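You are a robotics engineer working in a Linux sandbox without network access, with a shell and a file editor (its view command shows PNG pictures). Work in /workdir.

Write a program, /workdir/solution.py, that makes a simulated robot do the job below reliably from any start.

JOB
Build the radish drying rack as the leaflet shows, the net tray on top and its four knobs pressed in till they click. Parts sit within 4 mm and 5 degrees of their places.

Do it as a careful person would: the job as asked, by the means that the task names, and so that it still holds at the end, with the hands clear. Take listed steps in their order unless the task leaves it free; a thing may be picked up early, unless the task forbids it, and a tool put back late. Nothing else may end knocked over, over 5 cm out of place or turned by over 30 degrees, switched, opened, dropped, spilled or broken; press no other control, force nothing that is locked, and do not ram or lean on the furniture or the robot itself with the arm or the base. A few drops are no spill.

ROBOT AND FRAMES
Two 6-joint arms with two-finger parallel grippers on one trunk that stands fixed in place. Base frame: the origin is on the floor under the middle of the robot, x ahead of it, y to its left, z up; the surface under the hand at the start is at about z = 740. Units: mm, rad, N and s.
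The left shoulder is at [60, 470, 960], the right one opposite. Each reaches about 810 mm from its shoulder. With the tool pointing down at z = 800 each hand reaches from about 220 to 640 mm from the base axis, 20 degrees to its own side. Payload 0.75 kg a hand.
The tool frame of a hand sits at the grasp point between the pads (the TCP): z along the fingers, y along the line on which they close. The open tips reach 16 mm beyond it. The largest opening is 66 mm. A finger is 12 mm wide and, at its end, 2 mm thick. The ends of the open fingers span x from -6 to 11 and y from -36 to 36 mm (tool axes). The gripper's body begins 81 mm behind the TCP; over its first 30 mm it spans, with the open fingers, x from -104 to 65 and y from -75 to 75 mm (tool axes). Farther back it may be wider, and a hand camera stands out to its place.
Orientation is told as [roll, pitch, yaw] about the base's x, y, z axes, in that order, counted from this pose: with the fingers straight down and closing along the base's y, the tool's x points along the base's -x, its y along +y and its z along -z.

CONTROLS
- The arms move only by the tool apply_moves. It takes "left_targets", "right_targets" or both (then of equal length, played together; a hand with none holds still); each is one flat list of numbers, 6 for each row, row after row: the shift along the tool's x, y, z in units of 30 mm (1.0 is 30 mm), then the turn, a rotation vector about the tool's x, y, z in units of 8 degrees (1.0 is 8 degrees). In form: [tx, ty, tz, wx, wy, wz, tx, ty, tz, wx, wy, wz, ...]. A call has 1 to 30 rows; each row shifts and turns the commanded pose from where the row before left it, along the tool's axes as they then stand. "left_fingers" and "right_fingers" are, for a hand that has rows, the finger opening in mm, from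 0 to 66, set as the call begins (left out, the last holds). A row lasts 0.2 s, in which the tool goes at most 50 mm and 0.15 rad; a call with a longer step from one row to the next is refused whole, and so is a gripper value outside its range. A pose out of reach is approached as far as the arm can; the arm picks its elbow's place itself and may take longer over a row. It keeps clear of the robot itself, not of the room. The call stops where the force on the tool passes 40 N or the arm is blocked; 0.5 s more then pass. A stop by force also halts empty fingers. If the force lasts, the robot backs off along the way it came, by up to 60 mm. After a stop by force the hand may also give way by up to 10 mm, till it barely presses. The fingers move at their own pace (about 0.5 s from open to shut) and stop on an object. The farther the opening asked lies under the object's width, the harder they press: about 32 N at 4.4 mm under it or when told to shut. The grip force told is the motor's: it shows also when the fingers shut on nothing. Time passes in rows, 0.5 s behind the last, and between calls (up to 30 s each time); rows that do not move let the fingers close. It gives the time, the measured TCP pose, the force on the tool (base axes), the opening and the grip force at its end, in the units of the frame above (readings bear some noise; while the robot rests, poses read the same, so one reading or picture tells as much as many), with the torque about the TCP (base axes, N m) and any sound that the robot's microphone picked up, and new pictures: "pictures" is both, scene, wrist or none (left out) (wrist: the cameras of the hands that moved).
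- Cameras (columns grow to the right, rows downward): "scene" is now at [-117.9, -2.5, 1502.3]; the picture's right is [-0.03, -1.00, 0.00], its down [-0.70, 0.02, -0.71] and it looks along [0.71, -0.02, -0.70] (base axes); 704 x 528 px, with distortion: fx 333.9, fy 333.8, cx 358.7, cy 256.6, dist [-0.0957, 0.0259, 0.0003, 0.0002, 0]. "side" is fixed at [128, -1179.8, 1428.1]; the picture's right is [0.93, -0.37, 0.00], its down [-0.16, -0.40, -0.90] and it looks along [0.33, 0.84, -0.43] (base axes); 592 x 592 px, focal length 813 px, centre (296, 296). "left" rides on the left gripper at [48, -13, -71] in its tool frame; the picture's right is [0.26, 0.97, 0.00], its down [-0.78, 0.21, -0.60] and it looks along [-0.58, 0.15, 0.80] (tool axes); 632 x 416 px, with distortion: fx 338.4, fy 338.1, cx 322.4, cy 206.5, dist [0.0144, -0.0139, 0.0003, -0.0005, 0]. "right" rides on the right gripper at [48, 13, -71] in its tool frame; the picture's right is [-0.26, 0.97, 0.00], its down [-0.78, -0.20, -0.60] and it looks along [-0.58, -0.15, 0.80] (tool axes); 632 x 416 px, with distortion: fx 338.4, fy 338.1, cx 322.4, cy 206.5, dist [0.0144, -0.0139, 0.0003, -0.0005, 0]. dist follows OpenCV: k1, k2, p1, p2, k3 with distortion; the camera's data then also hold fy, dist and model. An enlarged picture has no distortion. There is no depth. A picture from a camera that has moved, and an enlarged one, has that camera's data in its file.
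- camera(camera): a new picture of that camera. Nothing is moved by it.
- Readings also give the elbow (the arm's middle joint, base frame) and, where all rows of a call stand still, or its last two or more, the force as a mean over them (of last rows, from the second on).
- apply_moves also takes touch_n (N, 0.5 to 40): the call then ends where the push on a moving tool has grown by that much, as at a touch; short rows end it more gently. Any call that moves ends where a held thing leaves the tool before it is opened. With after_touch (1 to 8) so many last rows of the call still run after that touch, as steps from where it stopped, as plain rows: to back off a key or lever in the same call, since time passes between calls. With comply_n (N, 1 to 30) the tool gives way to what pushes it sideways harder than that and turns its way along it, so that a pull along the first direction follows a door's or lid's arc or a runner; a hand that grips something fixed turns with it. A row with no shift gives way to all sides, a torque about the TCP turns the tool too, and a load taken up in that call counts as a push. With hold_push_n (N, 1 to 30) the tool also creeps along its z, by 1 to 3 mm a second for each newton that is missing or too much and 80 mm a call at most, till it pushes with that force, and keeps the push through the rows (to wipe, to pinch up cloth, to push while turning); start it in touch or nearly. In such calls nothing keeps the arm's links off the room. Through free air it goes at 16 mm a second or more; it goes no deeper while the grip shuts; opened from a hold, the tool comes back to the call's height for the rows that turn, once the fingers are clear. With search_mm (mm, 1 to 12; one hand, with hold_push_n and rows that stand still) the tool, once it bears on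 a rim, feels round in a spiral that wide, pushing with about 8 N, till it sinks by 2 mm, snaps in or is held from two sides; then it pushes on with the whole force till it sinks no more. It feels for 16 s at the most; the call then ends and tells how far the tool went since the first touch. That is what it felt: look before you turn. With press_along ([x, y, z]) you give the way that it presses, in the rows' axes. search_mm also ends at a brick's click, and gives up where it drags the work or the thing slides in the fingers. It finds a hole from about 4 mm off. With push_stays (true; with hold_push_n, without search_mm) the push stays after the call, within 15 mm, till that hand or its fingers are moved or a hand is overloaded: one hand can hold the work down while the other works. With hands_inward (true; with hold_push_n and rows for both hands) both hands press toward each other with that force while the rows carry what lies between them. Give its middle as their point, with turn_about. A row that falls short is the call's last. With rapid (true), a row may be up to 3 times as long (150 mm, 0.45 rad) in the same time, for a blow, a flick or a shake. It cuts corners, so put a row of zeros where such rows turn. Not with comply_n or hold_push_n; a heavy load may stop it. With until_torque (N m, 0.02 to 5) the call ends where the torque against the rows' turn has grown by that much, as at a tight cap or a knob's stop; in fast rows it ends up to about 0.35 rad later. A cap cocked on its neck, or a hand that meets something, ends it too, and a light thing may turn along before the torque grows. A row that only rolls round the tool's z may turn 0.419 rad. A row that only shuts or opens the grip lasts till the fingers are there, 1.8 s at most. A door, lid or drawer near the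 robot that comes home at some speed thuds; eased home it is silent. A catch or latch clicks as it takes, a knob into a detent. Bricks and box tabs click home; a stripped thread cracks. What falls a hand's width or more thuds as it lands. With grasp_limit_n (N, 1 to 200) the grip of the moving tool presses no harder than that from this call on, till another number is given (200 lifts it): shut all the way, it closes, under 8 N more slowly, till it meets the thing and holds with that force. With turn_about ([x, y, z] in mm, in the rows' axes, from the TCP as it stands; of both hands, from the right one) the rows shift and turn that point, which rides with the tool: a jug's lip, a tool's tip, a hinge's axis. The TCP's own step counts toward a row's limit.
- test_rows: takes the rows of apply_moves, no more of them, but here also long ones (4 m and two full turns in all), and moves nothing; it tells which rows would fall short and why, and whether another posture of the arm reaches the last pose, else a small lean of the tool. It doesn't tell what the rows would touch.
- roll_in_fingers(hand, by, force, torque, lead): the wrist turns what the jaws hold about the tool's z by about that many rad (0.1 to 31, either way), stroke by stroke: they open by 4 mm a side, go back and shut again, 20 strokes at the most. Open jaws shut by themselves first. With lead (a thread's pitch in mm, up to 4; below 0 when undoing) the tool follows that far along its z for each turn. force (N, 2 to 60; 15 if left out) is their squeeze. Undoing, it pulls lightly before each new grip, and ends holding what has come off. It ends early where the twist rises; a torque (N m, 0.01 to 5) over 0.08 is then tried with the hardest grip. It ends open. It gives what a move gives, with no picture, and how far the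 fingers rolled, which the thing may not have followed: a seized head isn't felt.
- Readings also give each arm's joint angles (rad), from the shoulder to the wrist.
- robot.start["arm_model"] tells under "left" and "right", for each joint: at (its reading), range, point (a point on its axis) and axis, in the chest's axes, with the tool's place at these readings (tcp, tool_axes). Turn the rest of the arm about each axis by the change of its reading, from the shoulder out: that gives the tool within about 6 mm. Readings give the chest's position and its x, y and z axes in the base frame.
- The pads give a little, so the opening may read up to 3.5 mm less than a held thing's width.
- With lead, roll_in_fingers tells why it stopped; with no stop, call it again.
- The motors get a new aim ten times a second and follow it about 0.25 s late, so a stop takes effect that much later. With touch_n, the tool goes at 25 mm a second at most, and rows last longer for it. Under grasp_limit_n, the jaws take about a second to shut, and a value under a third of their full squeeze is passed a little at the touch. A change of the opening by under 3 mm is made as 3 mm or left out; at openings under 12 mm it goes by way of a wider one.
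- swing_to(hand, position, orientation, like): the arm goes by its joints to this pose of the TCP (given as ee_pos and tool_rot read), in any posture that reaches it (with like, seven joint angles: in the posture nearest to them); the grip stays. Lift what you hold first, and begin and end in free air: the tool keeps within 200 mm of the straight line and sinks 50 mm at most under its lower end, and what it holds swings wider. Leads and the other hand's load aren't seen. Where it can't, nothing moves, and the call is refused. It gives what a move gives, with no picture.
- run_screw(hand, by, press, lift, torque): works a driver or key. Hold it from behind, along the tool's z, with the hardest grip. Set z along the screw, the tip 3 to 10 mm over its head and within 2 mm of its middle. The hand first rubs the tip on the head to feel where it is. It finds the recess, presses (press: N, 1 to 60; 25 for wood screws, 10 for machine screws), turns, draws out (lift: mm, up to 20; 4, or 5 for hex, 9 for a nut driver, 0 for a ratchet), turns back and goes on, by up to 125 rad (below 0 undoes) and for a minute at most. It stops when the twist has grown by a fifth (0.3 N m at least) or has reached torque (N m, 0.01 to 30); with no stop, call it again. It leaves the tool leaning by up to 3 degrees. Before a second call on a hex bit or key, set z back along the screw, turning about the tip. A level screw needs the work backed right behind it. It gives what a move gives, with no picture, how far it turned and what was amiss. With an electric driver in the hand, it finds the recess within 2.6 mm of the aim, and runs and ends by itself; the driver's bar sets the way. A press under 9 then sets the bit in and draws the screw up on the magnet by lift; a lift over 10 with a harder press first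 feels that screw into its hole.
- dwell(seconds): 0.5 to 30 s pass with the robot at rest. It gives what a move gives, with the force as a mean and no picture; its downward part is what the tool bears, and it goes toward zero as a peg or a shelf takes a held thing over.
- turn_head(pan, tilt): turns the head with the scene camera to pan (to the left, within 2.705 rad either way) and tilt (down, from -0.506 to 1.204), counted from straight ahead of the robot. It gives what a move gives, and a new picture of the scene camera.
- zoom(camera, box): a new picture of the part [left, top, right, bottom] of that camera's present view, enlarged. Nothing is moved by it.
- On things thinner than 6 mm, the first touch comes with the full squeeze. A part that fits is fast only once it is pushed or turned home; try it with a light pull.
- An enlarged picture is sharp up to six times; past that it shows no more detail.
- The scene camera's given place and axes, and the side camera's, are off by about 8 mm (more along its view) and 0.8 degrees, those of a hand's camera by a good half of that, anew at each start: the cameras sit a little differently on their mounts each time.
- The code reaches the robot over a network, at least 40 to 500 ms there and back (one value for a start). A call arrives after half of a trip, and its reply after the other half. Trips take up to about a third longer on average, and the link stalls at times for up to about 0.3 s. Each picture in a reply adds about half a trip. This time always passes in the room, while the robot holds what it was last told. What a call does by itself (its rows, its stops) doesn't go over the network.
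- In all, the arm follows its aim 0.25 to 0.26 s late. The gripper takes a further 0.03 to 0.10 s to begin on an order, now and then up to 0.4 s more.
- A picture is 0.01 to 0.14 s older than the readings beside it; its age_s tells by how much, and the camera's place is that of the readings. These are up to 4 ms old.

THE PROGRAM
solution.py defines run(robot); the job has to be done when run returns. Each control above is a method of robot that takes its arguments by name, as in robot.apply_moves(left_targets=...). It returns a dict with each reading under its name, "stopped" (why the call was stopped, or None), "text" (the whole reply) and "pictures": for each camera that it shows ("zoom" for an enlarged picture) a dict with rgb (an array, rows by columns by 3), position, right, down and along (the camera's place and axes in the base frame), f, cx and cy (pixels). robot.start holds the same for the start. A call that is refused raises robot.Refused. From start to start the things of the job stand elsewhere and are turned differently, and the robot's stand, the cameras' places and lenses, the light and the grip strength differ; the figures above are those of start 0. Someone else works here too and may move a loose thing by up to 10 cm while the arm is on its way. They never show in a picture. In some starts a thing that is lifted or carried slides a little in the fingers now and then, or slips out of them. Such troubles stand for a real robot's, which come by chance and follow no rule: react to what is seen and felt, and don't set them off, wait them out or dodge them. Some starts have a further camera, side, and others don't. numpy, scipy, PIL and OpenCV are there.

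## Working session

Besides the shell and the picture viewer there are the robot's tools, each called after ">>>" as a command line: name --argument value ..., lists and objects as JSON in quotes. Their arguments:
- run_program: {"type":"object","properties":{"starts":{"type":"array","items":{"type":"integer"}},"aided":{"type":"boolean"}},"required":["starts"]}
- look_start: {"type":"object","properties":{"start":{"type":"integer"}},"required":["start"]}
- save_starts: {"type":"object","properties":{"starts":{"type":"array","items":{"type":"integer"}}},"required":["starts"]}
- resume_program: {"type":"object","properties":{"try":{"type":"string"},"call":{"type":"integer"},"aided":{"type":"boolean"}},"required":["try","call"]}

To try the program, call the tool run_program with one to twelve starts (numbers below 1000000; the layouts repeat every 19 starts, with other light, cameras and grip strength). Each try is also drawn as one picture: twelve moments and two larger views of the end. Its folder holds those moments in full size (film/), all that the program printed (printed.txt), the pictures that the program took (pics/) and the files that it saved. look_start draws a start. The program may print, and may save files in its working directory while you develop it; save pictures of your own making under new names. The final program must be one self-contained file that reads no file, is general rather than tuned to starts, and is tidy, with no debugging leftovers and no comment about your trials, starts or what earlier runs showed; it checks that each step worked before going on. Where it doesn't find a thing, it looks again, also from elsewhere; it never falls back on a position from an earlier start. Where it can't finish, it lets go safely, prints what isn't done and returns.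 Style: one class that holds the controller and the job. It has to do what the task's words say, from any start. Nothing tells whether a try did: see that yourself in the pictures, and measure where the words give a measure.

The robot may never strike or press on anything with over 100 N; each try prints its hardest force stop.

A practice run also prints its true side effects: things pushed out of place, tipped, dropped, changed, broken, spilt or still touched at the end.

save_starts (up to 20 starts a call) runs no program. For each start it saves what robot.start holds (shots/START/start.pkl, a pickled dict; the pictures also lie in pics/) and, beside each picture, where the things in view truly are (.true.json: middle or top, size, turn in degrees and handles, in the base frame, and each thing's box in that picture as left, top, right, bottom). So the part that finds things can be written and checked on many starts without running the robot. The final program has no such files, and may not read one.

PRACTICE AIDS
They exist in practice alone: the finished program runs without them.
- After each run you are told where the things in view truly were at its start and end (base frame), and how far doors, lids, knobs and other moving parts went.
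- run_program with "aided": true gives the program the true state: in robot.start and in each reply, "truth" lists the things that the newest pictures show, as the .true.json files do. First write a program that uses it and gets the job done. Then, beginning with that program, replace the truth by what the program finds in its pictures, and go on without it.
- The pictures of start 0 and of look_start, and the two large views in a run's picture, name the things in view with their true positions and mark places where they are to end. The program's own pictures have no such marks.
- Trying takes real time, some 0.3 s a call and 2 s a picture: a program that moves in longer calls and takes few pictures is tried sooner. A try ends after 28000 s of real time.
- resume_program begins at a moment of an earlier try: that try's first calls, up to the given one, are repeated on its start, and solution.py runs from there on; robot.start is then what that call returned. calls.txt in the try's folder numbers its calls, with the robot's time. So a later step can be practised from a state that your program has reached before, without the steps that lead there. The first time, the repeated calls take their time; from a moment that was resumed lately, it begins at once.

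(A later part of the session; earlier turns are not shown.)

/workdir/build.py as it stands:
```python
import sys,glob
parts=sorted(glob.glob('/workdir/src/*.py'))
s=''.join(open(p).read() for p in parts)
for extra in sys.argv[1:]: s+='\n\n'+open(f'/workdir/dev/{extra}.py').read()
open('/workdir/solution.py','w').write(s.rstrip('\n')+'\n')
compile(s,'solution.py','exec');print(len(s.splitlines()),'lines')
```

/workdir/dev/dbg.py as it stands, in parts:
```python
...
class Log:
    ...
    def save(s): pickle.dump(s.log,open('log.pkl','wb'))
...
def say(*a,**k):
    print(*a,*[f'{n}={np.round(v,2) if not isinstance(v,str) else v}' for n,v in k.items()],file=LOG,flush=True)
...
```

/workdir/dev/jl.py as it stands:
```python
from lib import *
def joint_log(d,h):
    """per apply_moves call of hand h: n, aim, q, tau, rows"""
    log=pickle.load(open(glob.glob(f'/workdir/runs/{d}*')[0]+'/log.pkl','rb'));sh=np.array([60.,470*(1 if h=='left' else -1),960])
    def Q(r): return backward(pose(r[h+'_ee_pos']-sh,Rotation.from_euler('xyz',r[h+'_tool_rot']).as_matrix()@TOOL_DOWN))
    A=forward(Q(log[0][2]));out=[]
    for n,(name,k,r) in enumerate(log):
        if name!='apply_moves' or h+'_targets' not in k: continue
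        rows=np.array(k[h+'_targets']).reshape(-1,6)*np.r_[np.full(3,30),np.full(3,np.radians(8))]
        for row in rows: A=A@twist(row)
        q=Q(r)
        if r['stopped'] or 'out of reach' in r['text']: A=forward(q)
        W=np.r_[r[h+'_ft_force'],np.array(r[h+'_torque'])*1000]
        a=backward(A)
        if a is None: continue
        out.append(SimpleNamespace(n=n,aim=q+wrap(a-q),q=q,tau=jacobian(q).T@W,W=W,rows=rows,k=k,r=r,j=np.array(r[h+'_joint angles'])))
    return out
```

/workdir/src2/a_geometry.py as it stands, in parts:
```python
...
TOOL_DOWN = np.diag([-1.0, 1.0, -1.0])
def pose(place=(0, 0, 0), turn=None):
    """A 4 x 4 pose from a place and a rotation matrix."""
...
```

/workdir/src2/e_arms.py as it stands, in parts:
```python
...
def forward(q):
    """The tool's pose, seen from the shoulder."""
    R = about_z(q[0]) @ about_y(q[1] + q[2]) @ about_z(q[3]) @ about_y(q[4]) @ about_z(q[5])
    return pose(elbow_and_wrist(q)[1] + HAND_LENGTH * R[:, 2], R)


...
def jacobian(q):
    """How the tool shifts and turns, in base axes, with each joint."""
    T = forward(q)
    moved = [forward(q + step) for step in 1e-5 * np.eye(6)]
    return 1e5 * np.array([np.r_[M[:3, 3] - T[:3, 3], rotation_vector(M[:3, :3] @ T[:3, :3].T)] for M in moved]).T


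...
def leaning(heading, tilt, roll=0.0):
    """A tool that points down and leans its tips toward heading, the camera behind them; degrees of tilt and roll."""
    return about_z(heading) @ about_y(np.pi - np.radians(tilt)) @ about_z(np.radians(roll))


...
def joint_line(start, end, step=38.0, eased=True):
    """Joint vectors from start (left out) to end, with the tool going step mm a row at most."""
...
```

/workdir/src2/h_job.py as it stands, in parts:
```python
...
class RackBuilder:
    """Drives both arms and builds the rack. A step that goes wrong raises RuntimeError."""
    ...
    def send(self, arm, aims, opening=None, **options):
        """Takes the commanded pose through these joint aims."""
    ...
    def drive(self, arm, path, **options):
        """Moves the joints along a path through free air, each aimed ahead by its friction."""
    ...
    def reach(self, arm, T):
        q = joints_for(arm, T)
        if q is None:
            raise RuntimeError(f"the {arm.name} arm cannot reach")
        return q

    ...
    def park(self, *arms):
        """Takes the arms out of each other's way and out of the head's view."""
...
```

```bash
cd /workdir && cat > dev/e7.py <<'EOF'
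def run(robot):
    rb=Log(robot);x=RackBuilder(rb);arm=x.arms[0]
    f=lambda v,s='%6.1f':' '.join(s%u for u in v)
    try:
        x.park(x.arms[1]) if 0 else None
        T=pose((450,250,930),leaning(-0.6,18))
        x.drive(arm,joint_line(arm.q,x.reach(arm,T),30))
        for j,st,n in ((4,.002,14),(5,.002,12),(3,.002,12),(2,.002,20),(1,.003,24),(0,.001,10)):
            say('joint',j)
            for sgn in (1,-1):
                q0,a0=arm.q.copy(),arm.aim.copy()
                for k in range(n):
                    x.send(arm,[arm.aim+sgn*st*np.eye(6)[j]])
                    say(f'{1000*(arm.aim-a0)[j]:6.1f} |',f(1000*(arm.q-q0)),'|',f(1000*(arm.aim-arm.q)))
    except Exception: say(traceback.format_exc());print(traceback.format_exc())
    rb.save()
EOF
python build.py dbg e7
```

```text
2033 lines
```

>>> run_program --starts '[88]'

```text
start 88: the program ran to its end; ended at 159 s after 185 calls; force stops 0; side effects: none; picture: runs/064_start88/film.png
truly, at the start (base frame, mm): drip tray middle [554.0, 58.0, 756.0], turned 20.0 degrees; slatted tray middle [489.0, 468.0, 756.0], turned -138.0 degrees; net tray middle [510.0, -428.0, 756.0], turned 83.0 degrees; bamboo post middle [449.0, 216.0, 785.0], turned -91.0 degrees; bamboo post middle [488.0, -159.0, 785.0], turned -105.0 degrees; bamboo post middle [497.0, 215.0, 785.0], turned -91.0 degrees; bamboo post middle [534.0, -172.0, 785.0], turned -105.0 degrees; bamboo post middle [545.0, 214.0, 785.0], turned -91.0 degrees; bamboo post middle [580.0, -185.0, 785.0], turned -105.0 degrees; bamboo post middle [593.0, 214.0, 785.0], turned -91.0 degrees; bamboo post middle [627.0, -197.0, 785.0], turned -105.0 degrees; corner knob middle [651.0, 250.0, 752.0], turned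 -25.0 degrees; corner knob middle [347.0, -258.0, 752.0], turned -161.0 degrees; corner knob middle [310.0, -3.0, 752.0], turned -83.0 degrees; corner knob middle [359.0, -20.0, 752.0], turned -113.0 degrees; peg board middle [511.0, -166.0, 748.0], turned -105.0 degrees
truly, at the end (base frame, mm): drip tray middle [554.0, 58.0, 756.0], turned 20.0 degrees; slatted tray middle [489.0, 468.0, 756.0], turned -138.0 degrees; net tray middle [510.0, -428.0, 756.0], turned 83.0 degrees; bamboo post middle [449.0, 216.0, 785.0], turned -91.0 degrees; bamboo post middle [488.0, -159.0, 785.0], turned -105.0 degrees; bamboo post middle [497.0, 215.0, 785.0], turned -91.0 degrees; bamboo post middle [534.0, -172.0, 785.0], turned -105.0 degrees; bamboo post middle [545.0, 214.0, 785.0], turned -91.0 degrees; bamboo post middle [580.0, -185.0, 785.0], turned -105.0 degrees; bamboo post middle [593.0, 214.0, 785.0], turned -91.0 degrees; bamboo post middle [627.0, -197.0, 785.0], turned -105.0 degrees; corner knob middle [651.0, 250.0, 752.0], turned -25.0 degrees; corner knob middle [347.0, -258.0, 752.0], turned -161.0 degrees; corner knob middle [310.0, -3.0, 752.0], turned -83.0 degrees; corner knob middle [359.0, -20.0, 752.0], turned -113.0 degrees; peg board middle [473.0, 216.0, 748.0], turned -91.0 degrees
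```

```bash
cd /workdir && cat runs/064_start88/dbg.txt | awk 'NR<=130' 
```

```text
joint 4
   2.0 |   -0.4   -1.0    2.6    0.6   -3.7   -2.5 |    3.4   -7.7   -1.7    7.4    1.3   -1.4
   4.0 |   -0.3   -1.4    3.2    0.5   -3.8   -2.4 |    3.3   -7.3   -2.3    7.5    3.5   -1.6
   6.0 |   -0.1   -1.8    4.4   -0.0   -4.7   -0.9 |    3.1   -6.9   -3.6    8.0    6.3   -3.0
   8.0 |    0.9   -0.8    2.2   -2.2    3.9    2.4 |    2.1   -7.8   -1.3   10.2   -0.2   -6.3
  10.0 |    1.1   -1.0    2.4   -2.3    3.8    2.6 |    1.9   -7.7   -1.5   10.3    1.8   -6.6
  12.0 |    1.1   -1.1    2.2   -2.3    4.1    2.6 |    1.9   -7.6   -1.4   10.3    3.5   -6.6
  14.0 |    1.2   -1.5    2.8   -2.4    4.0    2.8 |    1.8   -7.2   -1.9   10.3    5.6   -6.7
  16.0 |    1.5   -1.5    3.0   -1.6   10.7    3.4 |    1.5   -7.2   -2.1    9.6    0.9   -7.4
  18.0 |    1.6   -1.5    2.3   -1.7   11.5    3.5 |    1.4   -7.2   -1.4    9.6    2.1   -7.5
  20.0 |    2.1   -1.8    2.7   -1.9   11.4    4.1 |    0.9   -6.9   -1.8    9.8    4.2   -8.1
  22.0 |    2.0   -2.2    4.0   -1.9   10.5    4.1 |    1.0   -6.5   -3.1    9.9    7.1   -8.1
  24.0 |    1.8   -3.2    5.1   -0.9   15.4    3.2 |    1.2   -5.5   -4.2    8.9    4.2   -7.2
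  26.0 |    2.0   -3.5    5.1   -1.0   15.7    3.5 |    1.0   -5.2   -4.2    9.0    6.0   -7.4
  28.0 |    2.0   -3.5    5.1   -1.0   15.7    3.5 |    1.0   -5.2   -4.2    9.0    8.0   -7.4
  -2.0 |   -0.1   -0.3    0.4    0.0   -0.1   -0.1 |    1.1   -4.9   -4.6    8.9    6.1   -7.3
  -4.0 |   -0.1   -0.3    0.4    0.0   -0.1   -0.1 |    1.1   -4.9   -4.6    8.9    4.1   -7.3
  -6.0 |   -0.1   -0.4    0.2    0.1    0.2   -0.2 |    1.1   -4.8   -4.4    8.9    1.8   -7.3
  -8.0 |    0.1   -0.7    0.2   -0.0    0.5    0.1 |    0.9   -4.5   -4.4    9.0   -0.5   -7.5
 -10.0 |    0.1   -0.8    0.0   -0.0    0.8    0.1 |    0.9   -4.4   -4.2    9.0   -2.8   -7.5
 -12.0 |   -0.9   -0.3   -1.3    0.8   -0.5   -6.2 |    1.9   -4.9   -2.9    8.2   -3.5   -1.2
 -14.0 |   -0.8   -0.2   -1.8    0.7   -0.1   -6.1 |    1.8   -5.0   -2.4    8.2   -5.9   -1.3
 -16.0 |   -1.1   -0.2   -1.4    1.8  -10.7   -6.9 |    2.1   -5.0   -2.8    7.2    2.7   -0.5
 -18.0 |   -0.9   -0.1   -2.0    1.7  -10.3   -6.8 |    1.9   -5.1   -2.3    7.2    0.2   -0.6
 -20.0 |   -0.6   -0.2   -1.8    1.2  -10.3   -5.1 |    1.5   -5.0   -2.4    7.8   -1.8   -2.3
 -22.0 |   -0.6   -0.3   -2.0    1.2   -9.9   -5.1 |    1.5   -4.8   -2.3    7.8   -4.1   -2.3
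 -24.0 |   -0.4   -0.1   -2.3    1.1   -9.8   -5.0 |    1.4   -5.1   -1.9    7.8   -6.2   -2.5
 -26.0 |   -0.3   -1.2   -0.7    0.7  -12.3   -4.6 |    1.3   -4.0   -3.5    8.2   -5.7   -2.9
 -28.0 |   -0.7   -0.8   -1.7    0.9  -11.8   -5.0 |    1.7   -4.4   -2.6    8.1   -8.2   -2.4
joint 5
   2.0 |    2.8   -0.7    0.2   -4.8   -2.0    6.8 |   -1.1   -3.7   -2.7   12.8   -6.2   -7.2
   4.0 |    2.8   -0.5   -0.4   -1.2   -1.9    5.3 |   -1.2   -3.9   -2.1    9.2   -6.3   -3.7
   6.0 |    2.9   -0.4   -1.0   -1.2   -1.5    5.5 |   -1.3   -4.1   -1.6    9.3   -6.7   -1.9
   8.0 |    2.5    0.5   -2.5   -1.0   -0.8    4.9 |   -0.8   -4.9   -0.1    9.0   -7.4    0.7
  10.0 |    2.4   -0.2   -1.5   -1.2   -3.2   10.7 |   -0.8   -4.2   -1.1    9.3   -5.1   -3.1
  12.0 |    2.7   -0.1   -2.1   -1.7   -2.7   12.2 |   -1.1   -4.4   -0.5    9.8   -5.5   -2.6
  14.0 |    2.9    0.1   -2.6   -1.7   -2.3   12.4 |   -1.2   -4.5    0.0    9.8   -6.0   -0.8
  16.0 |    2.8    0.5   -3.2   -1.7   -2.1   12.2 |   -1.1   -4.9    0.6    9.8   -6.1    1.4
  18.0 |    2.0    0.6   -3.9   -0.6   -2.6   14.5 |   -0.3   -5.1    1.3    8.6   -5.6    1.1
  20.0 |    2.0    0.6   -3.9   -0.6   -2.6   14.5 |   -0.3   -5.1    1.3    8.6   -5.6    3.1
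  22.0 |    1.9    0.4   -3.5   -0.5   -2.8   14.4 |   -0.2   -4.8    1.0    8.6   -5.5    5.2
  24.0 |    2.3    0.7   -4.0   -1.5   -2.5   20.1 |   -0.6   -5.1    1.4    9.6   -5.7    1.4
  -2.0 |   -0.2    0.1   -0.2    0.1    0.0   -0.3 |   -0.4   -5.2    1.6    9.5   -5.8   -0.3
  -4.0 |   -0.1   -0.9    1.4   -0.4   -2.5    0.2 |   -0.5   -4.2   -0.0    9.9   -3.2   -2.7
  -6.0 |   -0.1   -1.1    1.2   -0.4   -2.1    0.1 |   -0.5   -4.0    0.2    9.9   -3.6   -4.7
  -8.0 |    0.0   -1.5    1.9   -0.8   -4.4    0.6 |   -0.7   -3.6   -0.5   10.4   -1.3   -7.2
 -10.0 |   -0.5   -0.9    0.6    0.7   -1.8   -2.9 |   -0.1   -4.3    0.8    8.8   -3.9   -5.7
 -12.0 |   -0.5   -0.9    0.6    0.7   -1.8   -2.9 |   -0.1   -4.3    0.8    8.8   -3.9   -7.7
 -14.0 |   -1.1   -1.3    0.1   -0.0   -0.8   -9.6 |    0.5   -3.8    1.3    9.6   -4.9   -3.0
 -16.0 |   -1.1   -1.3    0.1   -0.0   -0.8   -9.6 |    0.5   -3.8    1.3    9.6   -4.9   -5.0
 -18.0 |   -1.2   -1.6    0.5    0.0   -1.0   -9.7 |    0.6   -3.5    0.9    9.5   -4.8   -6.8
 -20.0 |    0.2   -1.6    0.8   -3.9   -1.8   -4.8 |   -0.8   -3.5    0.6   13.4   -3.9  -13.7
 -22.0 |    0.1   -2.7    2.4   -3.8   -4.4   -5.8 |   -0.7   -2.4   -1.0   13.4   -1.3  -14.7
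 -24.0 |   -0.6   -1.8    0.1    0.5   -0.4  -17.0 |   -0.1   -3.3    1.3    9.0   -5.3   -5.5
joint 3
   2.0 |    0.2    0.3   -1.1   -0.1    0.8    0.2 |   -0.3   -3.6    2.4   11.1   -6.1   -5.8
   4.0 |    0.2    0.1   -1.3   -0.1    1.2    0.2 |   -0.3   -3.4    2.6   13.1   -6.4   -5.7
   6.0 |    0.3   -0.8    1.0    3.7   -6.6   -1.2 |   -0.4   -2.6    0.4   11.3    1.3   -4.3
   8.0 |    0.3   -0.6    1.2    3.7   -7.0   -1.2 |   -0.4   -2.7    0.2   13.3    1.7   -4.3
  10.0 |    0.6   -0.8    1.4    3.6   -7.0   -0.9 |   -0.7   -2.5   -0.0   15.4    1.7   -4.6
  12.0 |   -0.3   -0.6    0.3   12.4   -2.8   -3.9 |    0.2   -2.7    1.1    8.7   -2.5   -1.6
  14.0 |   -0.1   -0.8    0.5   12.3   -2.9   -3.6 |   -0.0   -2.5    0.9   10.8   -2.4   -1.9
  16.0 |    0.1   -0.6   -0.1   12.2   -2.4   -3.5 |   -0.1   -2.7    1.4   12.8   -2.9   -2.1
  18.0 |    0.5   -1.6    1.5   11.9   -9.2    3.8 |   -0.6   -1.7   -0.2   15.1    3.9   -9.4
  20.0 |    0.4   -1.8    1.9   12.0   -9.3    3.7 |   -0.5   -1.5   -0.6   17.1    4.0   -9.2
  22.0 |    1.0   -0.4    0.0   20.5   -5.8    1.3 |   -1.1   -3.0    1.3   10.5    0.5   -6.9
  24.0 |    1.0   -0.4    0.0   20.5   -5.8    1.3 |   -1.1   -3.0    1.3   12.5    0.5   -6.9
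  -2.0 |    0.0    0.0    0.0    0.0    0.0    0.0 |   -1.1   -3.0    1.3   10.5    0.5   -6.9
  -4.0 |    0.0    0.0    0.0    0.0    0.0    0.0 |   -1.1   -3.0    1.3    8.5    0.5   -6.9
  -6.0 |   -0.1    0.7   -1.6    0.4    4.8    0.6 |   -1.0   -3.7    2.9    6.2   -4.4   -7.5
  -8.0 |   -0.8   -0.1   -0.7   -5.1    3.4    0.8 |   -0.3   -2.8    2.0    9.6   -2.9   -7.6
 -10.0 |   -0.2    0.1   -1.1   -7.6    3.7    4.9 |   -0.9   -3.1    2.4   10.1   -3.2  -11.8
 -12.0 |   -0.2    0.1   -1.1   -7.6    3.7    4.9 |   -0.9   -3.1    2.4    8.1   -3.2  -11.8
 -14.0 |   -0.4   -0.4    0.2   -9.7    1.3    1.4 |   -0.7   -2.5    1.2    8.2   -0.8   -8.3
 -16.0 |   -0.3    0.2   -0.4   -9.4    1.1   -2.5 |   -0.8   -3.2    1.7    5.9   -0.7   -4.4
 -18.0 |   -0.3    0.2   -0.4   -9.4    1.1   -2.5 |   -0.8   -3.2    1.7    3.9   -0.7   -4.4
 -20.0 |   -0.4    0.1    0.2   -9.3    0.7   -2.6 |   -0.7   -3.1    1.1    1.8   -0.2   -4.2
 -22.0 |   -1.1    0.2   -0.0  -10.4    0.9   -5.3 |   -0.0   -3.2    1.3    0.9   -0.4   -1.5
 -24.0 |   -0.5   -0.8    1.9  -16.4   -1.4   -0.7 |   -0.6   -2.1   -0.6    4.9    1.9   -6.1
joint 2
   2.0 |    0.4    0.1    4.6   -0.4   -4.7    0.8 |   -1.0   -2.2   -3.2    5.3    6.6   -7.0
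   4.0 |   -0.0    0.3    4.5   -2.1    2.4   -0.3 |   -0.6   -2.4   -1.2    7.1   -0.5   -5.8
   6.0 |    0.1   -0.1    5.1   -2.2    2.3   -0.2 |   -0.7   -2.0    0.3    7.1   -0.4   -6.0
   8.0 |   -0.1    0.0    4.9   -2.1    2.3   -0.4 |   -0.4   -2.1    2.5    7.0   -0.4   -5.7
  10.0 |   -0.3    0.3    5.9   -1.7    3.1   -0.8 |   -0.3   -2.4    3.5    6.7   -1.1   -5.3
  12.0 |    0.2    0.5    7.7   -3.0    3.2    0.6 |   -0.8   -2.6    3.7    8.0   -1.3   -6.7
  14.0 |   -0.3   -0.6   14.4   -3.0   -2.4    0.3 |   -0.2   -1.5   -1.0    8.0    4.3   -6.4
  16.0 |   -0.5   -0.8   14.9   -3.0   -2.8    0.2 |   -0.1   -1.3    0.4    8.0    4.8   -6.3
  18.0 |    0.7   -0.9   16.3   -6.2   -0.7    1.6 |   -1.2   -1.2    1.1   11.2    2.6   -7.7
  20.0 |    0.4   -0.2   14.9   -5.7    2.0    1.0 |   -1.0   -1.9    4.5   10.7   -0.1   -7.1
  22.0 |    0.5   -0.5   15.6   -5.8    1.5    1.1 |   -1.1   -1.6    5.8   10.7    0.4   -7.2
  24.0 |    0.1   -0.5   19.2   -5.1    2.0    0.3 |   -0.7   -1.6    4.2   10.0   -0.0   -6.5
  26.0 |    0.1   -0.5   22.7   -4.9    0.4    0.3 |   -0.6   -1.7    2.7    9.8    1.5   -6.4
  28.0 |    1.0   -0.1   26.2   -6.7   -0.4    3.4 |   -1.6   -2.1    1.2   11.6    2.3   -9.6
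  30.0 |    0.8   -0.4   28.2   -6.7   -2.0    3.4 |   -1.4   -1.7    1.2   11.6    3.9   -9.5
  32.0 |    0.9   -0.8   28.8   -6.7   -2.2    3.5 |   -1.5   -1.3    2.6   11.7    4.1   -9.6
  34.0 |   -0.0   -1.4   33.3   -7.5   -1.0    1.3 |   -0.5   -0.7    0.1   12.5    2.9   -7.5
  36.0 |   -0.1   -0.9   32.6   -7.1    1.2    0.9 |   -0.4   -1.2    2.8   12.1    0.7   -7.0
  38.0 |   -0.3   -1.1   33.1   -7.1    0.8    0.8 |   -0.3   -1.1    4.3   12.0    1.1   -6.9
  40.0 |   -0.3   -1.8   40.2   -6.8   -2.5    0.8 |   -0.2   -0.3   -0.8   11.8    4.5   -6.9
  -2.0 |    0.1   -0.4    0.6   -0.0   -0.2    0.1 |   -0.4    0.1   -3.4   11.8    4.6   -7.1
  -4.0 |    0.9    0.6   -1.0   -2.3    4.6    2.4 |   -1.2   -0.9   -3.9   14.1   -0.2   -9.3
  -6.0 |    0.8    0.3   -0.6   -2.3    4.5    2.2 |   -1.0   -0.6   -6.2   14.1   -0.0   -9.1
  -8.0 |    0.9    0.3   -1.0    1.8    4.5   -0.4 |   -1.1   -0.6   -7.8   10.0   -0.0   -6.5
 -10.0 |    0.9   -0.2   -3.2    1.5    5.2   -0.3 |   -1.2   -0.1   -7.7   10.3   -0.8   -6.6
 -12.0 |    0.5   -0.8   -2.6    2.7    3.2   -1.4 |   -0.8    0.5  -10.2    9.1    1.3   -5.5
 -14.0 |    0.7   -0.0   -5.1    0.0    5.2    0.4 |   -0.9   -0.2   -9.7   11.8   -0.7   -7.3
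 -16.0 |   -0.0    1.0  -10.4    3.0    8.2   -2.4 |   -0.2   -1.3   -6.4    8.8   -3.7   -4.5
 -18.0 |   -0.4   -0.6   -9.9    2.5    5.3   -2.4 |    0.1    0.3   -8.9    9.3   -0.8   -4.5
 -20.0 |    0.1    0.1  -14.7    1.9    6.4   -1.7 |   -0.4   -0.4   -6.1    9.8   -1.9   -5.2
 -22.0 |   -1.1   -0.1  -16.6    6.5    8.0   -6.0 |    0.8   -0.2   -6.2    5.2   -3.6   -0.9
 -24.0 |   -0.9    0.2  -18.0    4.0    5.3   -6.0 |    0.6   -0.5   -6.9    7.8   -0.8   -0.9
 -26.0 |   -0.9   -0.5  -16.9    3.6    3.0   -5.7 |    0.6    0.2   -9.9    8.2    1.5   -1.2
 -28.0 |   -0.4   -0.3  -20.6    3.1    3.5   -5.0 |    0.2   -0.0   -8.2    8.7    1.0   -1.9
 -30.0 |   -0.1    0.1  -26.8    2.9    7.4   -4.8 |   -0.2   -0.4   -4.0    8.9   -2.9   -2.1
 -32.0 |    0.4   -0.3  -29.6    2.3    7.6   -4.1 |   -0.6    0.0   -3.2    9.5   -3.1   -2.8
 -34.0 |   -1.0   -0.5  -29.8    8.3    7.4   -9.4 |    0.8    0.2   -5.0    3.5   -2.9    2.5
 -36.0 |   -1.1   -0.2  -30.6    8.3    7.8   -9.6 |    0.9   -0.1   -6.3    3.5   -3.4    2.6
 -38.0 |   -2.3   -0.7  -31.1    8.2    4.9  -10.6 |    2.0    0.4   -7.7    3.6   -0.4    3.7
 -40.0 |   -2.4   -0.6  -32.0    8.3    5.7  -10.8 |    2.1    0.3   -8.8    3.5   -1.2    3.8
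joint 1
   3.0 |   -0.1   -0.3    0.5   -0.3   -2.2    0.1 |    2.2    3.6   -9.3    3.8    1.0    3.7
   6.0 |    0.1    0.2   -0.1   -0.7   -4.1    0.7 |    2.0    6.1   -8.7    4.2    2.9    3.2
   9.0 |    0.3    0.4   -0.7   -0.8   -3.7    0.8 |    1.8    8.9   -8.1    4.3    2.5    3.1
  12.0 |    2.0    5.0   -1.0   -4.6   -3.5    7.1 |    0.1    7.3   -7.8    8.1    2.3   -3.2
  15.0 |    3.2    6.4   -1.8   -7.6   -2.8   10.2 |   -1.0    8.9   -7.0   11.1    1.6   -6.4
  18.0 |    3.2   10.1   -2.4   -7.4   -4.0   10.2 |   -1.1    8.2   -6.4   10.9    2.8   -6.4
  21.0 |    3.3   13.8   -4.6  -10.5   -2.2   14.3 |   -1.2    7.5   -4.2   14.0    1.0  -10.5
  24.0 |    3.3   16.9   -3.8   -7.2   -1.3   12.2 |   -1.2    7.4   -5.0   10.7    0.1   -8.4
  27.0 |    2.9   18.3   -3.1   -6.9   -2.4   11.7 |   -0.8    9.0   -5.7   10.4    1.2   -7.9
```

```bash
cd /workdir && cat > my/z1.py <<'EOF'
import sys;sys.path.insert(0,'/workdir/dev')
from jl import *
L=joint_log('064_start88','left');p=None
f=lambda v,s='%7.1f':' '.join(s%u for u in v)
print(L[5].r['text'])
for x in L[int(sys.argv[1]):int(sys.argv[2])]:
    T=forward(x.aim);e=Rotation.from_matrix(T[:3,:3]@TOOL_DOWN).as_euler('xyz');m=np.array(x.r['left_tool_rot'])
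    print(x.n,f(1000*e),'|',f(1000*m,'%6.0f'),'|',f(T[:3,3]+(60,470,960)),'|',f(x.r['left_ee_pos']))
EOF
python my/z1.py 0 78
```

```text
t: 7.6
left_ee_pos: [446.3, 249.7, 933.6]
left_tool_rot: [-0.009, -0.316, -0.601]
left_ft_force: [0.5, -0.1, -0.4]
left_torque: [-0.05, -0.02, 0.02]
left_gripper_width: 66.0
left_gripper_force: 0.2
left_joint angles: [0.501, 0.169, 0.0, 1.822, 0.052, 0.838, -0.131]
left_elbow: [156.0, 418.0, 1246.1]
right_ee_pos: [324.5, -135.1, 995.6]
right_tool_rot: [-0.009, 0.014, 0.003]
right_ft_force: [0.6, 1.1, -0.7]
right_torque: [0.0, -0.07, 0.03]
right_gripper_width: 66.0
right_gripper_force: 0.0
right_joint angles: [0.901, 0.253, 0.0, 1.452, 0.005, 1.452, 0.895]
right_elbow: [142.2, -366.3, 1236.2]
left joints allow a turn about the tool's z of: [2.793, -3.142]
chest position: [-0.1, 0.2, 960.0]
chest axes: [[1.0, 0.0, 0.0], [0.0, 1.0, 0.0], [0.0, 0.0, 1.0]]
head pan, tilt: [-0.019, 0.887]
1     0.7  -332.4  -599.7 |     -7   -321   -601 |   449.4   250.8   938.0 |   447.5   248.9   934.2
2     0.5  -330.4  -599.7 |     -7   -323   -599 |   449.1   250.9   937.9 |   447.4   248.9   934.0
3     0.2  -328.4  -599.7 |     -7   -323   -599 |   448.7   251.1   937.7 |   447.3   249.0   934.0
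4    -0.0  -326.4  -599.7 |     -7   -323   -600 |   448.4   251.3   937.6 |   447.1   249.1   933.8
5    -0.3  -324.4  -599.7 |     -9   -316   -601 |   448.0   251.5   937.5 |   446.3   249.6   933.6
6    -0.5  -322.4  -599.7 |     -9   -316   -601 |   447.7   251.6   937.4 |   446.3   249.7   933.6
7    -0.8  -320.4  -599.7 |     -9   -316   -601 |   447.4   251.8   937.2 |   446.3   249.7   933.7
8    -1.0  -318.5  -599.7 |     -9   -316   -601 |   447.0   252.0   937.1 |   446.2   249.8   933.7
9    -1.3  -316.5  -599.7 |     -9   -309   -602 |   446.7   252.1   937.0 |   445.1   250.6   933.2
10    -1.5  -314.5  -599.7 |     -9   -309   -602 |   446.3   252.3   936.9 |   445.2   250.6   933.4
11    -1.8  -312.5  -599.7 |     -9   -309   -602 |   446.0   252.5   936.7 |   445.2   250.8   933.4
12    -2.0  -310.5  -599.7 |     -9   -309   -602 |   445.7   252.7   936.6 |   445.0   250.9   933.2
13    -2.3  -308.5  -599.8 |     -9   -304   -602 |   445.3   252.8   936.5 |   443.9   251.5   933.0
14    -2.5  -306.6  -599.8 |     -9   -304   -602 |   445.0   253.0   936.4 |   443.9   251.6   933.1
15    -2.8  -304.6  -599.8 |     -9   -304   -602 |   444.6   253.2   936.3 |   443.9   251.6   933.1
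16    -2.5  -306.6  -599.8 |     -9   -304   -602 |   445.0   253.0   936.4 |   443.8   251.6   933.1
17    -2.3  -308.5  -599.8 |     -9   -304   -602 |   445.3   252.8   936.5 |   443.8   251.6   933.1
18    -2.0  -310.5  -599.7 |     -9   -304   -602 |   445.7   252.7   936.6 |   443.8   251.6   933.2
19    -1.8  -312.5  -599.7 |     -9   -304   -602 |   446.0   252.5   936.7 |   443.8   251.7   933.3
20    -1.5  -314.5  -599.7 |     -9   -304   -602 |   446.3   252.3   936.9 |   443.8   251.7   933.4
21    -1.3  -316.5  -599.7 |    -10   -306   -597 |   446.7   252.1   937.0 |   444.2   251.1   933.7
22    -1.0  -318.5  -599.7 |    -10   -306   -597 |   447.0   252.0   937.1 |   444.3   251.1   933.8
23    -0.8  -320.4  -599.7 |     -8   -316   -597 |   447.4   251.8   937.2 |   446.0   250.3   934.3
24    -0.5  -322.4  -599.7 |     -8   -316   -597 |   447.7   251.6   937.4 |   446.1   250.3   934.4
25    -0.3  -324.4  -599.7 |     -8   -316   -598 |   448.0   251.5   937.5 |   446.1   250.4   934.4
26    -0.0  -326.4  -599.7 |     -8   -316   -598 |   448.4   251.3   937.6 |   446.1   250.4   934.5
27     0.2  -328.4  -599.7 |     -8   -316   -598 |   448.7   251.1   937.7 |   446.2   250.4   934.5
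28     0.5  -330.4  -599.7 |     -8   -318   -598 |   449.1   250.9   937.9 |   446.2   250.4   934.6
29     0.7  -332.4  -599.7 |     -8   -318   -598 |   449.4   250.8   938.0 |   446.3   250.2   934.7
30     1.4  -332.4  -601.8 |    -10   -321   -599 |   449.4   250.8   938.0 |   446.9   250.5   935.1
31     2.1  -332.3  -604.0 |     -7   -321   -600 |   449.4   250.8   938.0 |   447.3   250.9   935.2
32     2.8  -332.3  -606.1 |     -7   -321   -600 |   449.4   250.8   938.0 |   447.4   250.9   935.3
33     3.5  -332.3  -608.2 |     -7   -321   -600 |   449.4   250.8   938.0 |   447.6   250.6   935.4
34     4.2  -332.3  -610.3 |     -5   -323   -606 |   449.4   250.8   938.0 |   447.7   250.5   935.5
35     4.9  -332.3  -612.4 |     -5   -323   -607 |   449.4   250.8   938.0 |   447.8   250.5   935.6
36     5.5  -332.3  -614.5 |     -5   -323   -607 |   449.4   250.8   938.0 |   447.9   250.5   935.7
37     6.2  -332.3  -616.7 |     -5   -323   -607 |   449.4   250.8   938.0 |   448.0   250.4   935.7
38     6.9  -332.3  -618.8 |     -3   -324   -611 |   449.4   250.8   938.0 |   448.2   250.1   935.9
39     7.6  -332.3  -620.9 |     -3   -324   -611 |   449.4   250.8   938.0 |   448.2   250.1   935.9
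40     8.3  -332.3  -623.0 |     -3   -324   -611 |   449.4   250.8   938.0 |   448.1   250.1   935.9
41     9.0  -332.2  -625.1 |     -2   -324   -616 |   449.4   250.8   938.0 |   448.2   250.1   935.9
42     8.3  -332.3  -623.0 |     -2   -324   -616 |   449.4   250.8   938.0 |   448.2   250.0   935.9
43     7.6  -332.3  -620.9 |     -2   -326   -616 |   449.4   250.8   938.0 |   448.2   250.0   936.0
44     6.9  -332.3  -618.8 |     -2   -326   -616 |   449.4   250.8   938.0 |   448.2   250.0   936.1
45     6.2  -332.3  -616.7 |     -2   -328   -616 |   449.4   250.8   938.0 |   448.4   249.9   936.2
46     5.5  -332.3  -614.5 |     -2   -326   -614 |   449.4   250.8   938.0 |   448.3   249.9   936.2
47     4.9  -332.3  -612.4 |     -2   -326   -614 |   449.4   250.8   938.0 |   448.3   249.9   936.2
48     4.2  -332.3  -610.3 |     -5   -326   -607 |   449.4   250.8   938.0 |   448.1   249.6   936.5
49     3.5  -332.3  -608.2 |     -5   -326   -607 |   449.4   250.8   938.0 |   448.1   249.6   936.5
50     2.8  -332.3  -606.1 |     -5   -326   -607 |   449.4   250.8   938.0 |   448.0   249.6   936.5
51     2.1  -332.3  -604.0 |     -7   -327   -608 |   449.4   250.8   938.0 |   448.1   249.6   936.5
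52     1.4  -332.4  -601.8 |     -7   -329   -607 |   449.4   250.8   938.0 |   448.1   249.6   936.6
53     0.7  -332.4  -599.7 |     -7   -326   -599 |   449.4   250.8   938.0 |   448.2   249.9   936.7
54     2.6  -332.2  -601.2 |     -7   -326   -599 |   449.5   251.0   938.0 |   448.4   249.9   936.9
55     4.6  -332.0  -602.6 |     -7   -326   -599 |   449.7   251.3   938.0 |   448.4   249.9   937.0
56     6.5  -331.8  -604.0 |     -3   -332   -600 |   449.8   251.6   938.0 |   449.4   250.1   937.1
57     8.4  -331.6  -605.4 |     -3   -332   -600 |   449.9   251.8   938.0 |   449.4   250.1   937.0
58    10.4  -331.4  -606.9 |     -3   -332   -600 |   450.1   252.1   938.0 |   449.4   250.2   937.0
59    12.3  -331.2  -608.3 |      4   -328   -604 |   450.2   252.3   937.9 |   449.4   251.2   937.0
60    14.2  -331.0  -609.7 |      4   -328   -604 |   450.4   252.6   937.9 |   449.4   251.3   937.0
61    16.1  -330.8  -611.1 |      4   -328   -604 |   450.5   252.9   937.9 |   449.5   251.3   937.1
62    18.1  -330.6  -612.6 |      7   -334   -611 |   450.6   253.1   937.9 |   450.3   251.1   937.4
63    20.0  -330.4  -614.0 |      7   -334   -611 |   450.8   253.4   937.9 |   450.2   251.1   937.4
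64    21.9  -330.2  -615.4 |     14   -330   -614 |   450.9   253.6   937.9 |   450.8   252.5   937.1
65    23.8  -329.9  -616.8 |     14   -330   -614 |   451.0   253.9   937.9 |   450.8   252.5   937.1
66    21.9  -330.2  -615.4 |     14   -330   -614 |   450.9   253.6   937.9 |   450.8   252.5   937.1
67    20.0  -330.4  -614.0 |     14   -330   -614 |   450.8   253.4   937.9 |   450.8   252.5   937.1
68    18.1  -330.6  -612.6 |     14   -326   -615 |   450.6   253.1   937.9 |   450.4   252.7   937.0
69    16.1  -330.8  -611.1 |      9   -328   -612 |   450.5   252.9   937.9 |   449.9   251.7   937.2
70    14.2  -331.0  -609.7 |      8   -328   -614 |   450.4   252.6   937.9 |   449.9   251.6   937.2
71    12.3  -331.2  -608.3 |      8   -328   -614 |   450.2   252.3   937.9 |   449.9   251.6   937.2
72    10.4  -331.4  -606.9 |      5   -330   -609 |   450.1   252.1   938.0 |   449.8   251.2   937.2
73     8.4  -331.6  -605.4 |      4   -330   -605 |   449.9   251.8   938.0 |   450.0   251.2   937.1
74     6.5  -331.8  -604.0 |      4   -330   -605 |   449.8   251.6   938.0 |   450.0   251.2   937.1
75     4.6  -332.0  -602.6 |      4   -330   -605 |   449.7   251.3   938.0 |   449.9   251.2   937.0
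76     2.6  -332.2  -601.2 |      2   -330   -602 |   449.5   251.0   938.0 |   449.7   250.8   937.0
77     0.7  -332.4  -599.7 |     -2   -332   -602 |   449.4   250.8   938.0 |   449.3   250.3   937.0
78     0.5  -330.4  -599.7 |     -2   -332   -602 |   448.9   251.1   937.3 |   448.9   250.7   935.7
```

```bash
cd /workdir && cat > my/z2.py <<'EOF'
import sys,re;sys.path.insert(0,'/workdir/dev')
from jl import *
out=[]
for s in range(88,94):
    D=f'063_start{s}';L={h:{x.n:x for x in joint_log(D,h)} for h in ('left','right')}
    kind=None;seen=set();k=0
    for l in open(f'/workdir/runs/{D}/dbg.txt'):
        m=re.search(r'MOVE (post|knob|\w+ tray).* (left|right) cost',l)
        if m: kind,h=m.group(1).split()[-1],m.group(2);k+=1;first=True
        if ' square ' in l or ' lower ' in l: pass
        if ' glide ' in l and first and kind:
            n=int(l[1:].split()[0])
            if n in L[h] and np.linalg.norm(forward(L[h][n].q)[:2,3])>0:
                q=L[h][n].q;T=forward(q);first=False
                rate=np.linalg.inv(jacobian(q))[:,2]*-1000
                out.append((h,kind,q.round(3).tolist()))
                print(s,n,h[0],kind,'r %.0f z %.0f'%(np.hypot(*T[:2,3]),T[2,3]+960),'tilt %.0f'%np.degrees(np.arccos(-T[2,2])),q.round(2),rate.round(1))
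pickle.dump(out,open('/workdir/my/postures.pkl','wb'))
EOF
python my/z2.py | awk 'NR%2==1' | head -60
```

```text
88 70 l knob r 441 z 757 tilt 2 [-0.98  0.63  1.73 -0.03  0.77 -0.88] [ 0.   2.3 -0.  -0.1 -2.3  0.1]
88 188 l post r 638 z 832 tilt 19 [-0.6   0.97  0.8  -0.07  1.06  0.3 ] [ 0.   1.1  1.2 -0.1 -2.3  0.2]
88 300 l post r 511 z 832 tilt 19 [-0.61  0.58  1.55 -0.35  0.84  1.28] [ 0.   1.8  0.7 -0.7 -2.3  1.1]
88 427 r post r 507 z 834 tilt 24 [0.85 0.47 1.75 0.   0.51 0.16] [-0.   2.   0.6  0.  -2.6 -0. ]
88 503 l post r 638 z 922 tilt 27 [-0.63  0.76  0.92  0.05  0.99 -0.02] [-0.   0.6  2.3  0.1 -2.9 -0.2]
88 592 r post r 579 z 925 tilt 17 [0.64 0.63 1.11 0.05 1.11 0.14] [-0.   0.7  2.2  0.1 -2.8 -0.1]
88 706 r tray r 612 z 974 tilt 27 [ 0.86  0.69  0.89  0.28  1.19 -0.47] [-0.   0.   3.3  0.4 -3.2 -1. ]
88 865 l knob r 508 z 979 tilt 64 [-1.09  0.52  1.47  1.16  1.39  1.26] [-0.   1.4  1.2  0.4 -1.1 -2.4]
88 1022 l knob r 628 z 980 tilt 65 [-1.29  0.64  1.27  1.28  0.91  1.55] [ 0.   1.2  1.3  1.9 -0.7 -3.1]
89 103 l knob r 386 z 758 tilt 2 [ 0.8   0.52  1.93 -0.    0.72 -2.39] [ 0.   2.6 -0.  -0.  -2.5  0. ]
89 188 l post r 490 z 831 tilt 7 [-0.36  0.56  1.55 -0.02  0.91  0.1 ] [ 0.   1.7  0.8 -0.  -2.5  0.1]
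89 339 l post r 608 z 834 tilt 16 [-0.7   0.85  1.    0.01  1.   -0.  ] [-0.   1.3  1.   0.  -2.3 -0. ]
89 518 l post r 605 z 833 tilt 18 [-0.7   0.82  1.09 -0.    0.92 -0.01] [ 0.   1.4  0.9 -0.  -2.3  0. ]
89 633 l tray r 431 z 873 tilt 1 [-0.73  0.39  1.67  0.02  1.1   0.75] [-0.   1.5  1.2  0.  -2.8 -0.1]
89 703 l post r 364 z 920 tilt 17 [-0.52 -0.04  2.13  0.04  0.76 -0.1 ] [-0.   1.8  1.8  0.2 -3.5 -0.2]
89 837 r post r 712 z 922 tilt 44 [ 0.88  0.93  0.73 -0.03  0.72  0.06] [ 0.   0.6  2.3 -0.1 -2.8  0.1]
90 72 r knob r 387 z 758 tilt 2 [0.73 0.51 1.97 0.03 0.64 0.68] [-0.   2.6 -0.   0.1 -2.6 -0.1]
90 134 r knob r 404 z 756 tilt 2 [-0.27  0.55  1.89  0.05  0.7  -0.34] [-0.   2.5 -0.   0.2 -2.5 -0.2]
90 209 l post r 538 z 835 tilt 12 [-0.59  0.64  1.39  0.01  0.9  -0.11] [-0.   1.6  0.8  0.  -2.4 -0. ]
90 320 r post r 624 z 836 tilt 19 [ 0.74  0.89  0.94  0.05  0.98 -0.11] [-0.   1.2  1.   0.1 -2.3 -0.1]
90 496 r post r 532 z 835 tilt 19 [ 0.94  0.57  1.55 -0.04  0.7   0.17] [ 0.   1.7  0.7 -0.1 -2.5  0.2]
90 641 l tray r 516 z 881 tilt 5 [-0.92  0.58  1.32 -0.02  1.16  0.62] [ 0.   1.2  1.5 -0.  -2.6  0. ]
90 753 l post r 433 z 926 tilt 21 [-0.76  0.12  1.93 -0.02  0.72 -0.  ] [ 0.   1.5  1.7 -0.1 -3.2  0.1]
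90 852 r post r 533 z 924 tilt 18 [ 0.94  0.45  1.43 -0.03  0.94  0.15] [ 0.   1.   1.8 -0.1 -2.8  0.1]
90 1004 r tray r 622 z 967 tilt 26 [0.96 0.76 0.77 0.27 1.25 2.46] [-0.  -0.2  3.8  0.3 -3.4 -1. ]
90 1095 l knob r 427 z 982 tilt 63 [-0.3   0.21  1.96 -1.23  1.23 -1.06] [ 0.   1.9  1.2 -1.1 -1.   3.1]
90 1232 r knob r 529 z 985 tilt 90 [0.55 0.55 1.75 1.79 1.34 0.77] [ 0.   2.2  0.3  0.6  0.5 -2.5]
91 70 r knob r 392 z 760 tilt 3 [ 0.95  0.52  1.94 -0.07  0.67  0.97] [ 0.   2.6 -0.  -0.2 -2.6  0.3]
91 131 r knob r 387 z 762 tilt 11 [-0.58  0.57  1.85 -0.19  0.87  2.67] [ 0.   2.4 -0.  -0.4 -2.4  0.6]
91 267 l post r 631 z 835 tilt 21 [-0.76  0.89  0.96  0.05  0.92 -0.31] [-0.   1.3  1.   0.1 -2.3 -0.1]
91 453 l post r 633 z 833 tilt 30 [-0.77  0.81  1.17  0.14  0.64 -0.38] [-0.   1.6  0.6  0.4 -2.1 -0.5]
91 708 l post r 573 z 834 tilt 25 [-0.96  0.64  1.45  0.07  0.61 -0.27] [-0.   1.7  0.6  0.2 -2.3 -0.3]
91 914 r post r 597 z 837 tilt 21 [ 0.54  0.76  1.21 -0.06  0.82  0.05] [ 0.   1.5  0.8 -0.1 -2.3  0.2]
91 1083 l tray r 598 z 870 tilt 20 [-0.95  0.87  0.87  0.33  1.25  1.83] [-0.   0.9  1.7  0.3 -2.4 -0.9]
91 1178 l post r 570 z 926 tilt 33 [-0.96  0.44  1.51  0.08  0.61 -0.27] [-0.   1.3  1.5  0.3 -2.8 -0.4]
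91 1286 r post r 466 z 925 tilt 21 [ 0.59  0.22  1.79  0.03  0.77 -0.21] [-0.   1.4  1.7  0.1 -3.  -0.1]
92 94 l knob r 424 z 760 tilt 12 [-0.99  0.63  1.73 -0.26  0.87  2.34] [ 0.   2.3 -0.1 -0.5 -2.2  0.8]
92 194 l knob r 355 z 756 tilt 10 [-0.79  0.49  2.02 -0.22  0.73 -0.64] [ 0.   2.7 -0.1 -0.6 -2.6  0.9]
92 250 l post r 430 z 834 tilt 11 [-0.66  0.36  1.9  -0.03  0.69  0.13] [ 0.   2.1  0.8 -0.1 -2.9  0.2]
92 401 r post r 569 z 833 tilt 17 [ 0.93  0.7   1.3   0.04  0.84 -0.16] [-0.   1.5  0.8  0.1 -2.3 -0.1]
92 475 l post r 541 z 926 tilt 20 [-0.51  0.46  1.41 -0.01  0.93  0.07] [ 0.   1.   1.8 -0.  -2.8  0. ]
92 596 r post r 659 z 923 tilt 34 [ 0.82  0.79  0.91 -0.22  0.88  0.36] [ 0.   0.7  2.1 -0.5 -2.7  0.8]
92 741 r tray r 635 z 965 tilt 34 [0.9  0.73 0.89 0.4  1.08 2.34] [-0.   0.2  2.9  0.7 -2.9 -1.4]
92 890 l knob r 422 z 977 tilt 89 [-0.16  0.35  2.16 -1.72  1.45 -0.58] [-0.   2.9  0.2 -0.4  0.4  3.1]
92 1006 l knob r 577 z 972 tilt 78 [-1.27  0.53  1.66  1.74  0.98  0.98] [ 0.   1.9  0.6  1.7  0.4 -3. ]
93 115 l post r 622 z 831 tilt 17 [-0.72  0.91  0.9  -0.04  1.04  0.15] [ 0.   1.2  1.1 -0.  -2.3  0.1]
93 209 r post r 545 z 831 tilt 17 [ 0.6   0.63  1.44 -0.05  0.78  0.11] [ 0.   1.7  0.7 -0.1 -2.4  0.2]
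93 362 r post r 444 z 831 tilt 16 [ 0.77  0.36  1.92 -0.    0.58  0.01] [ 0.   2.2  0.7 -0.  -2.9  0. ]
93 546 l post r 620 z 922 tilt 25 [-0.71  0.71  1.02 -0.07  0.98  0.19] [ 0.   0.7  2.1 -0.1 -2.8  0.2]
93 691 l post r 523 z 922 tilt 26 [-0.85  0.37  1.61 -0.17  0.75  0.38] [ 0.   1.3  1.6 -0.5 -2.8  0.7]
93 800 r post r 545 z 920 tilt 16 [ 0.6   0.52  1.32 -0.05  1.02  0.12] [ 0.   1.   1.8 -0.1 -2.8  0.1]
93 911 r tray r 530 z 966 tilt 1 [ 0.92  0.68  0.86 -0.01  1.62 -0.63] [ 0.  -0.2  3.6  0.  -3.5  0. ]
93 999 l knob r 520 z 982 tilt 90 [-0.54  0.46  1.92 -1.94  1.23 -0.66] [-0.   2.4  0.3 -0.9  1.   2.6]
93 1140 l knob r 696 z 981 tilt 78 [-1.29  0.8   1.12  1.66  0.71  1.32] [ 0.   1.4  0.9  2.6  0.2 -3.4]
93 1345 l knob r 698 z 983 tilt 79 [-1.35  1.01  0.73  1.45  1.04  1.53] [ 0.   1.1  1.3  1.4 -0.3 -2.7]
```

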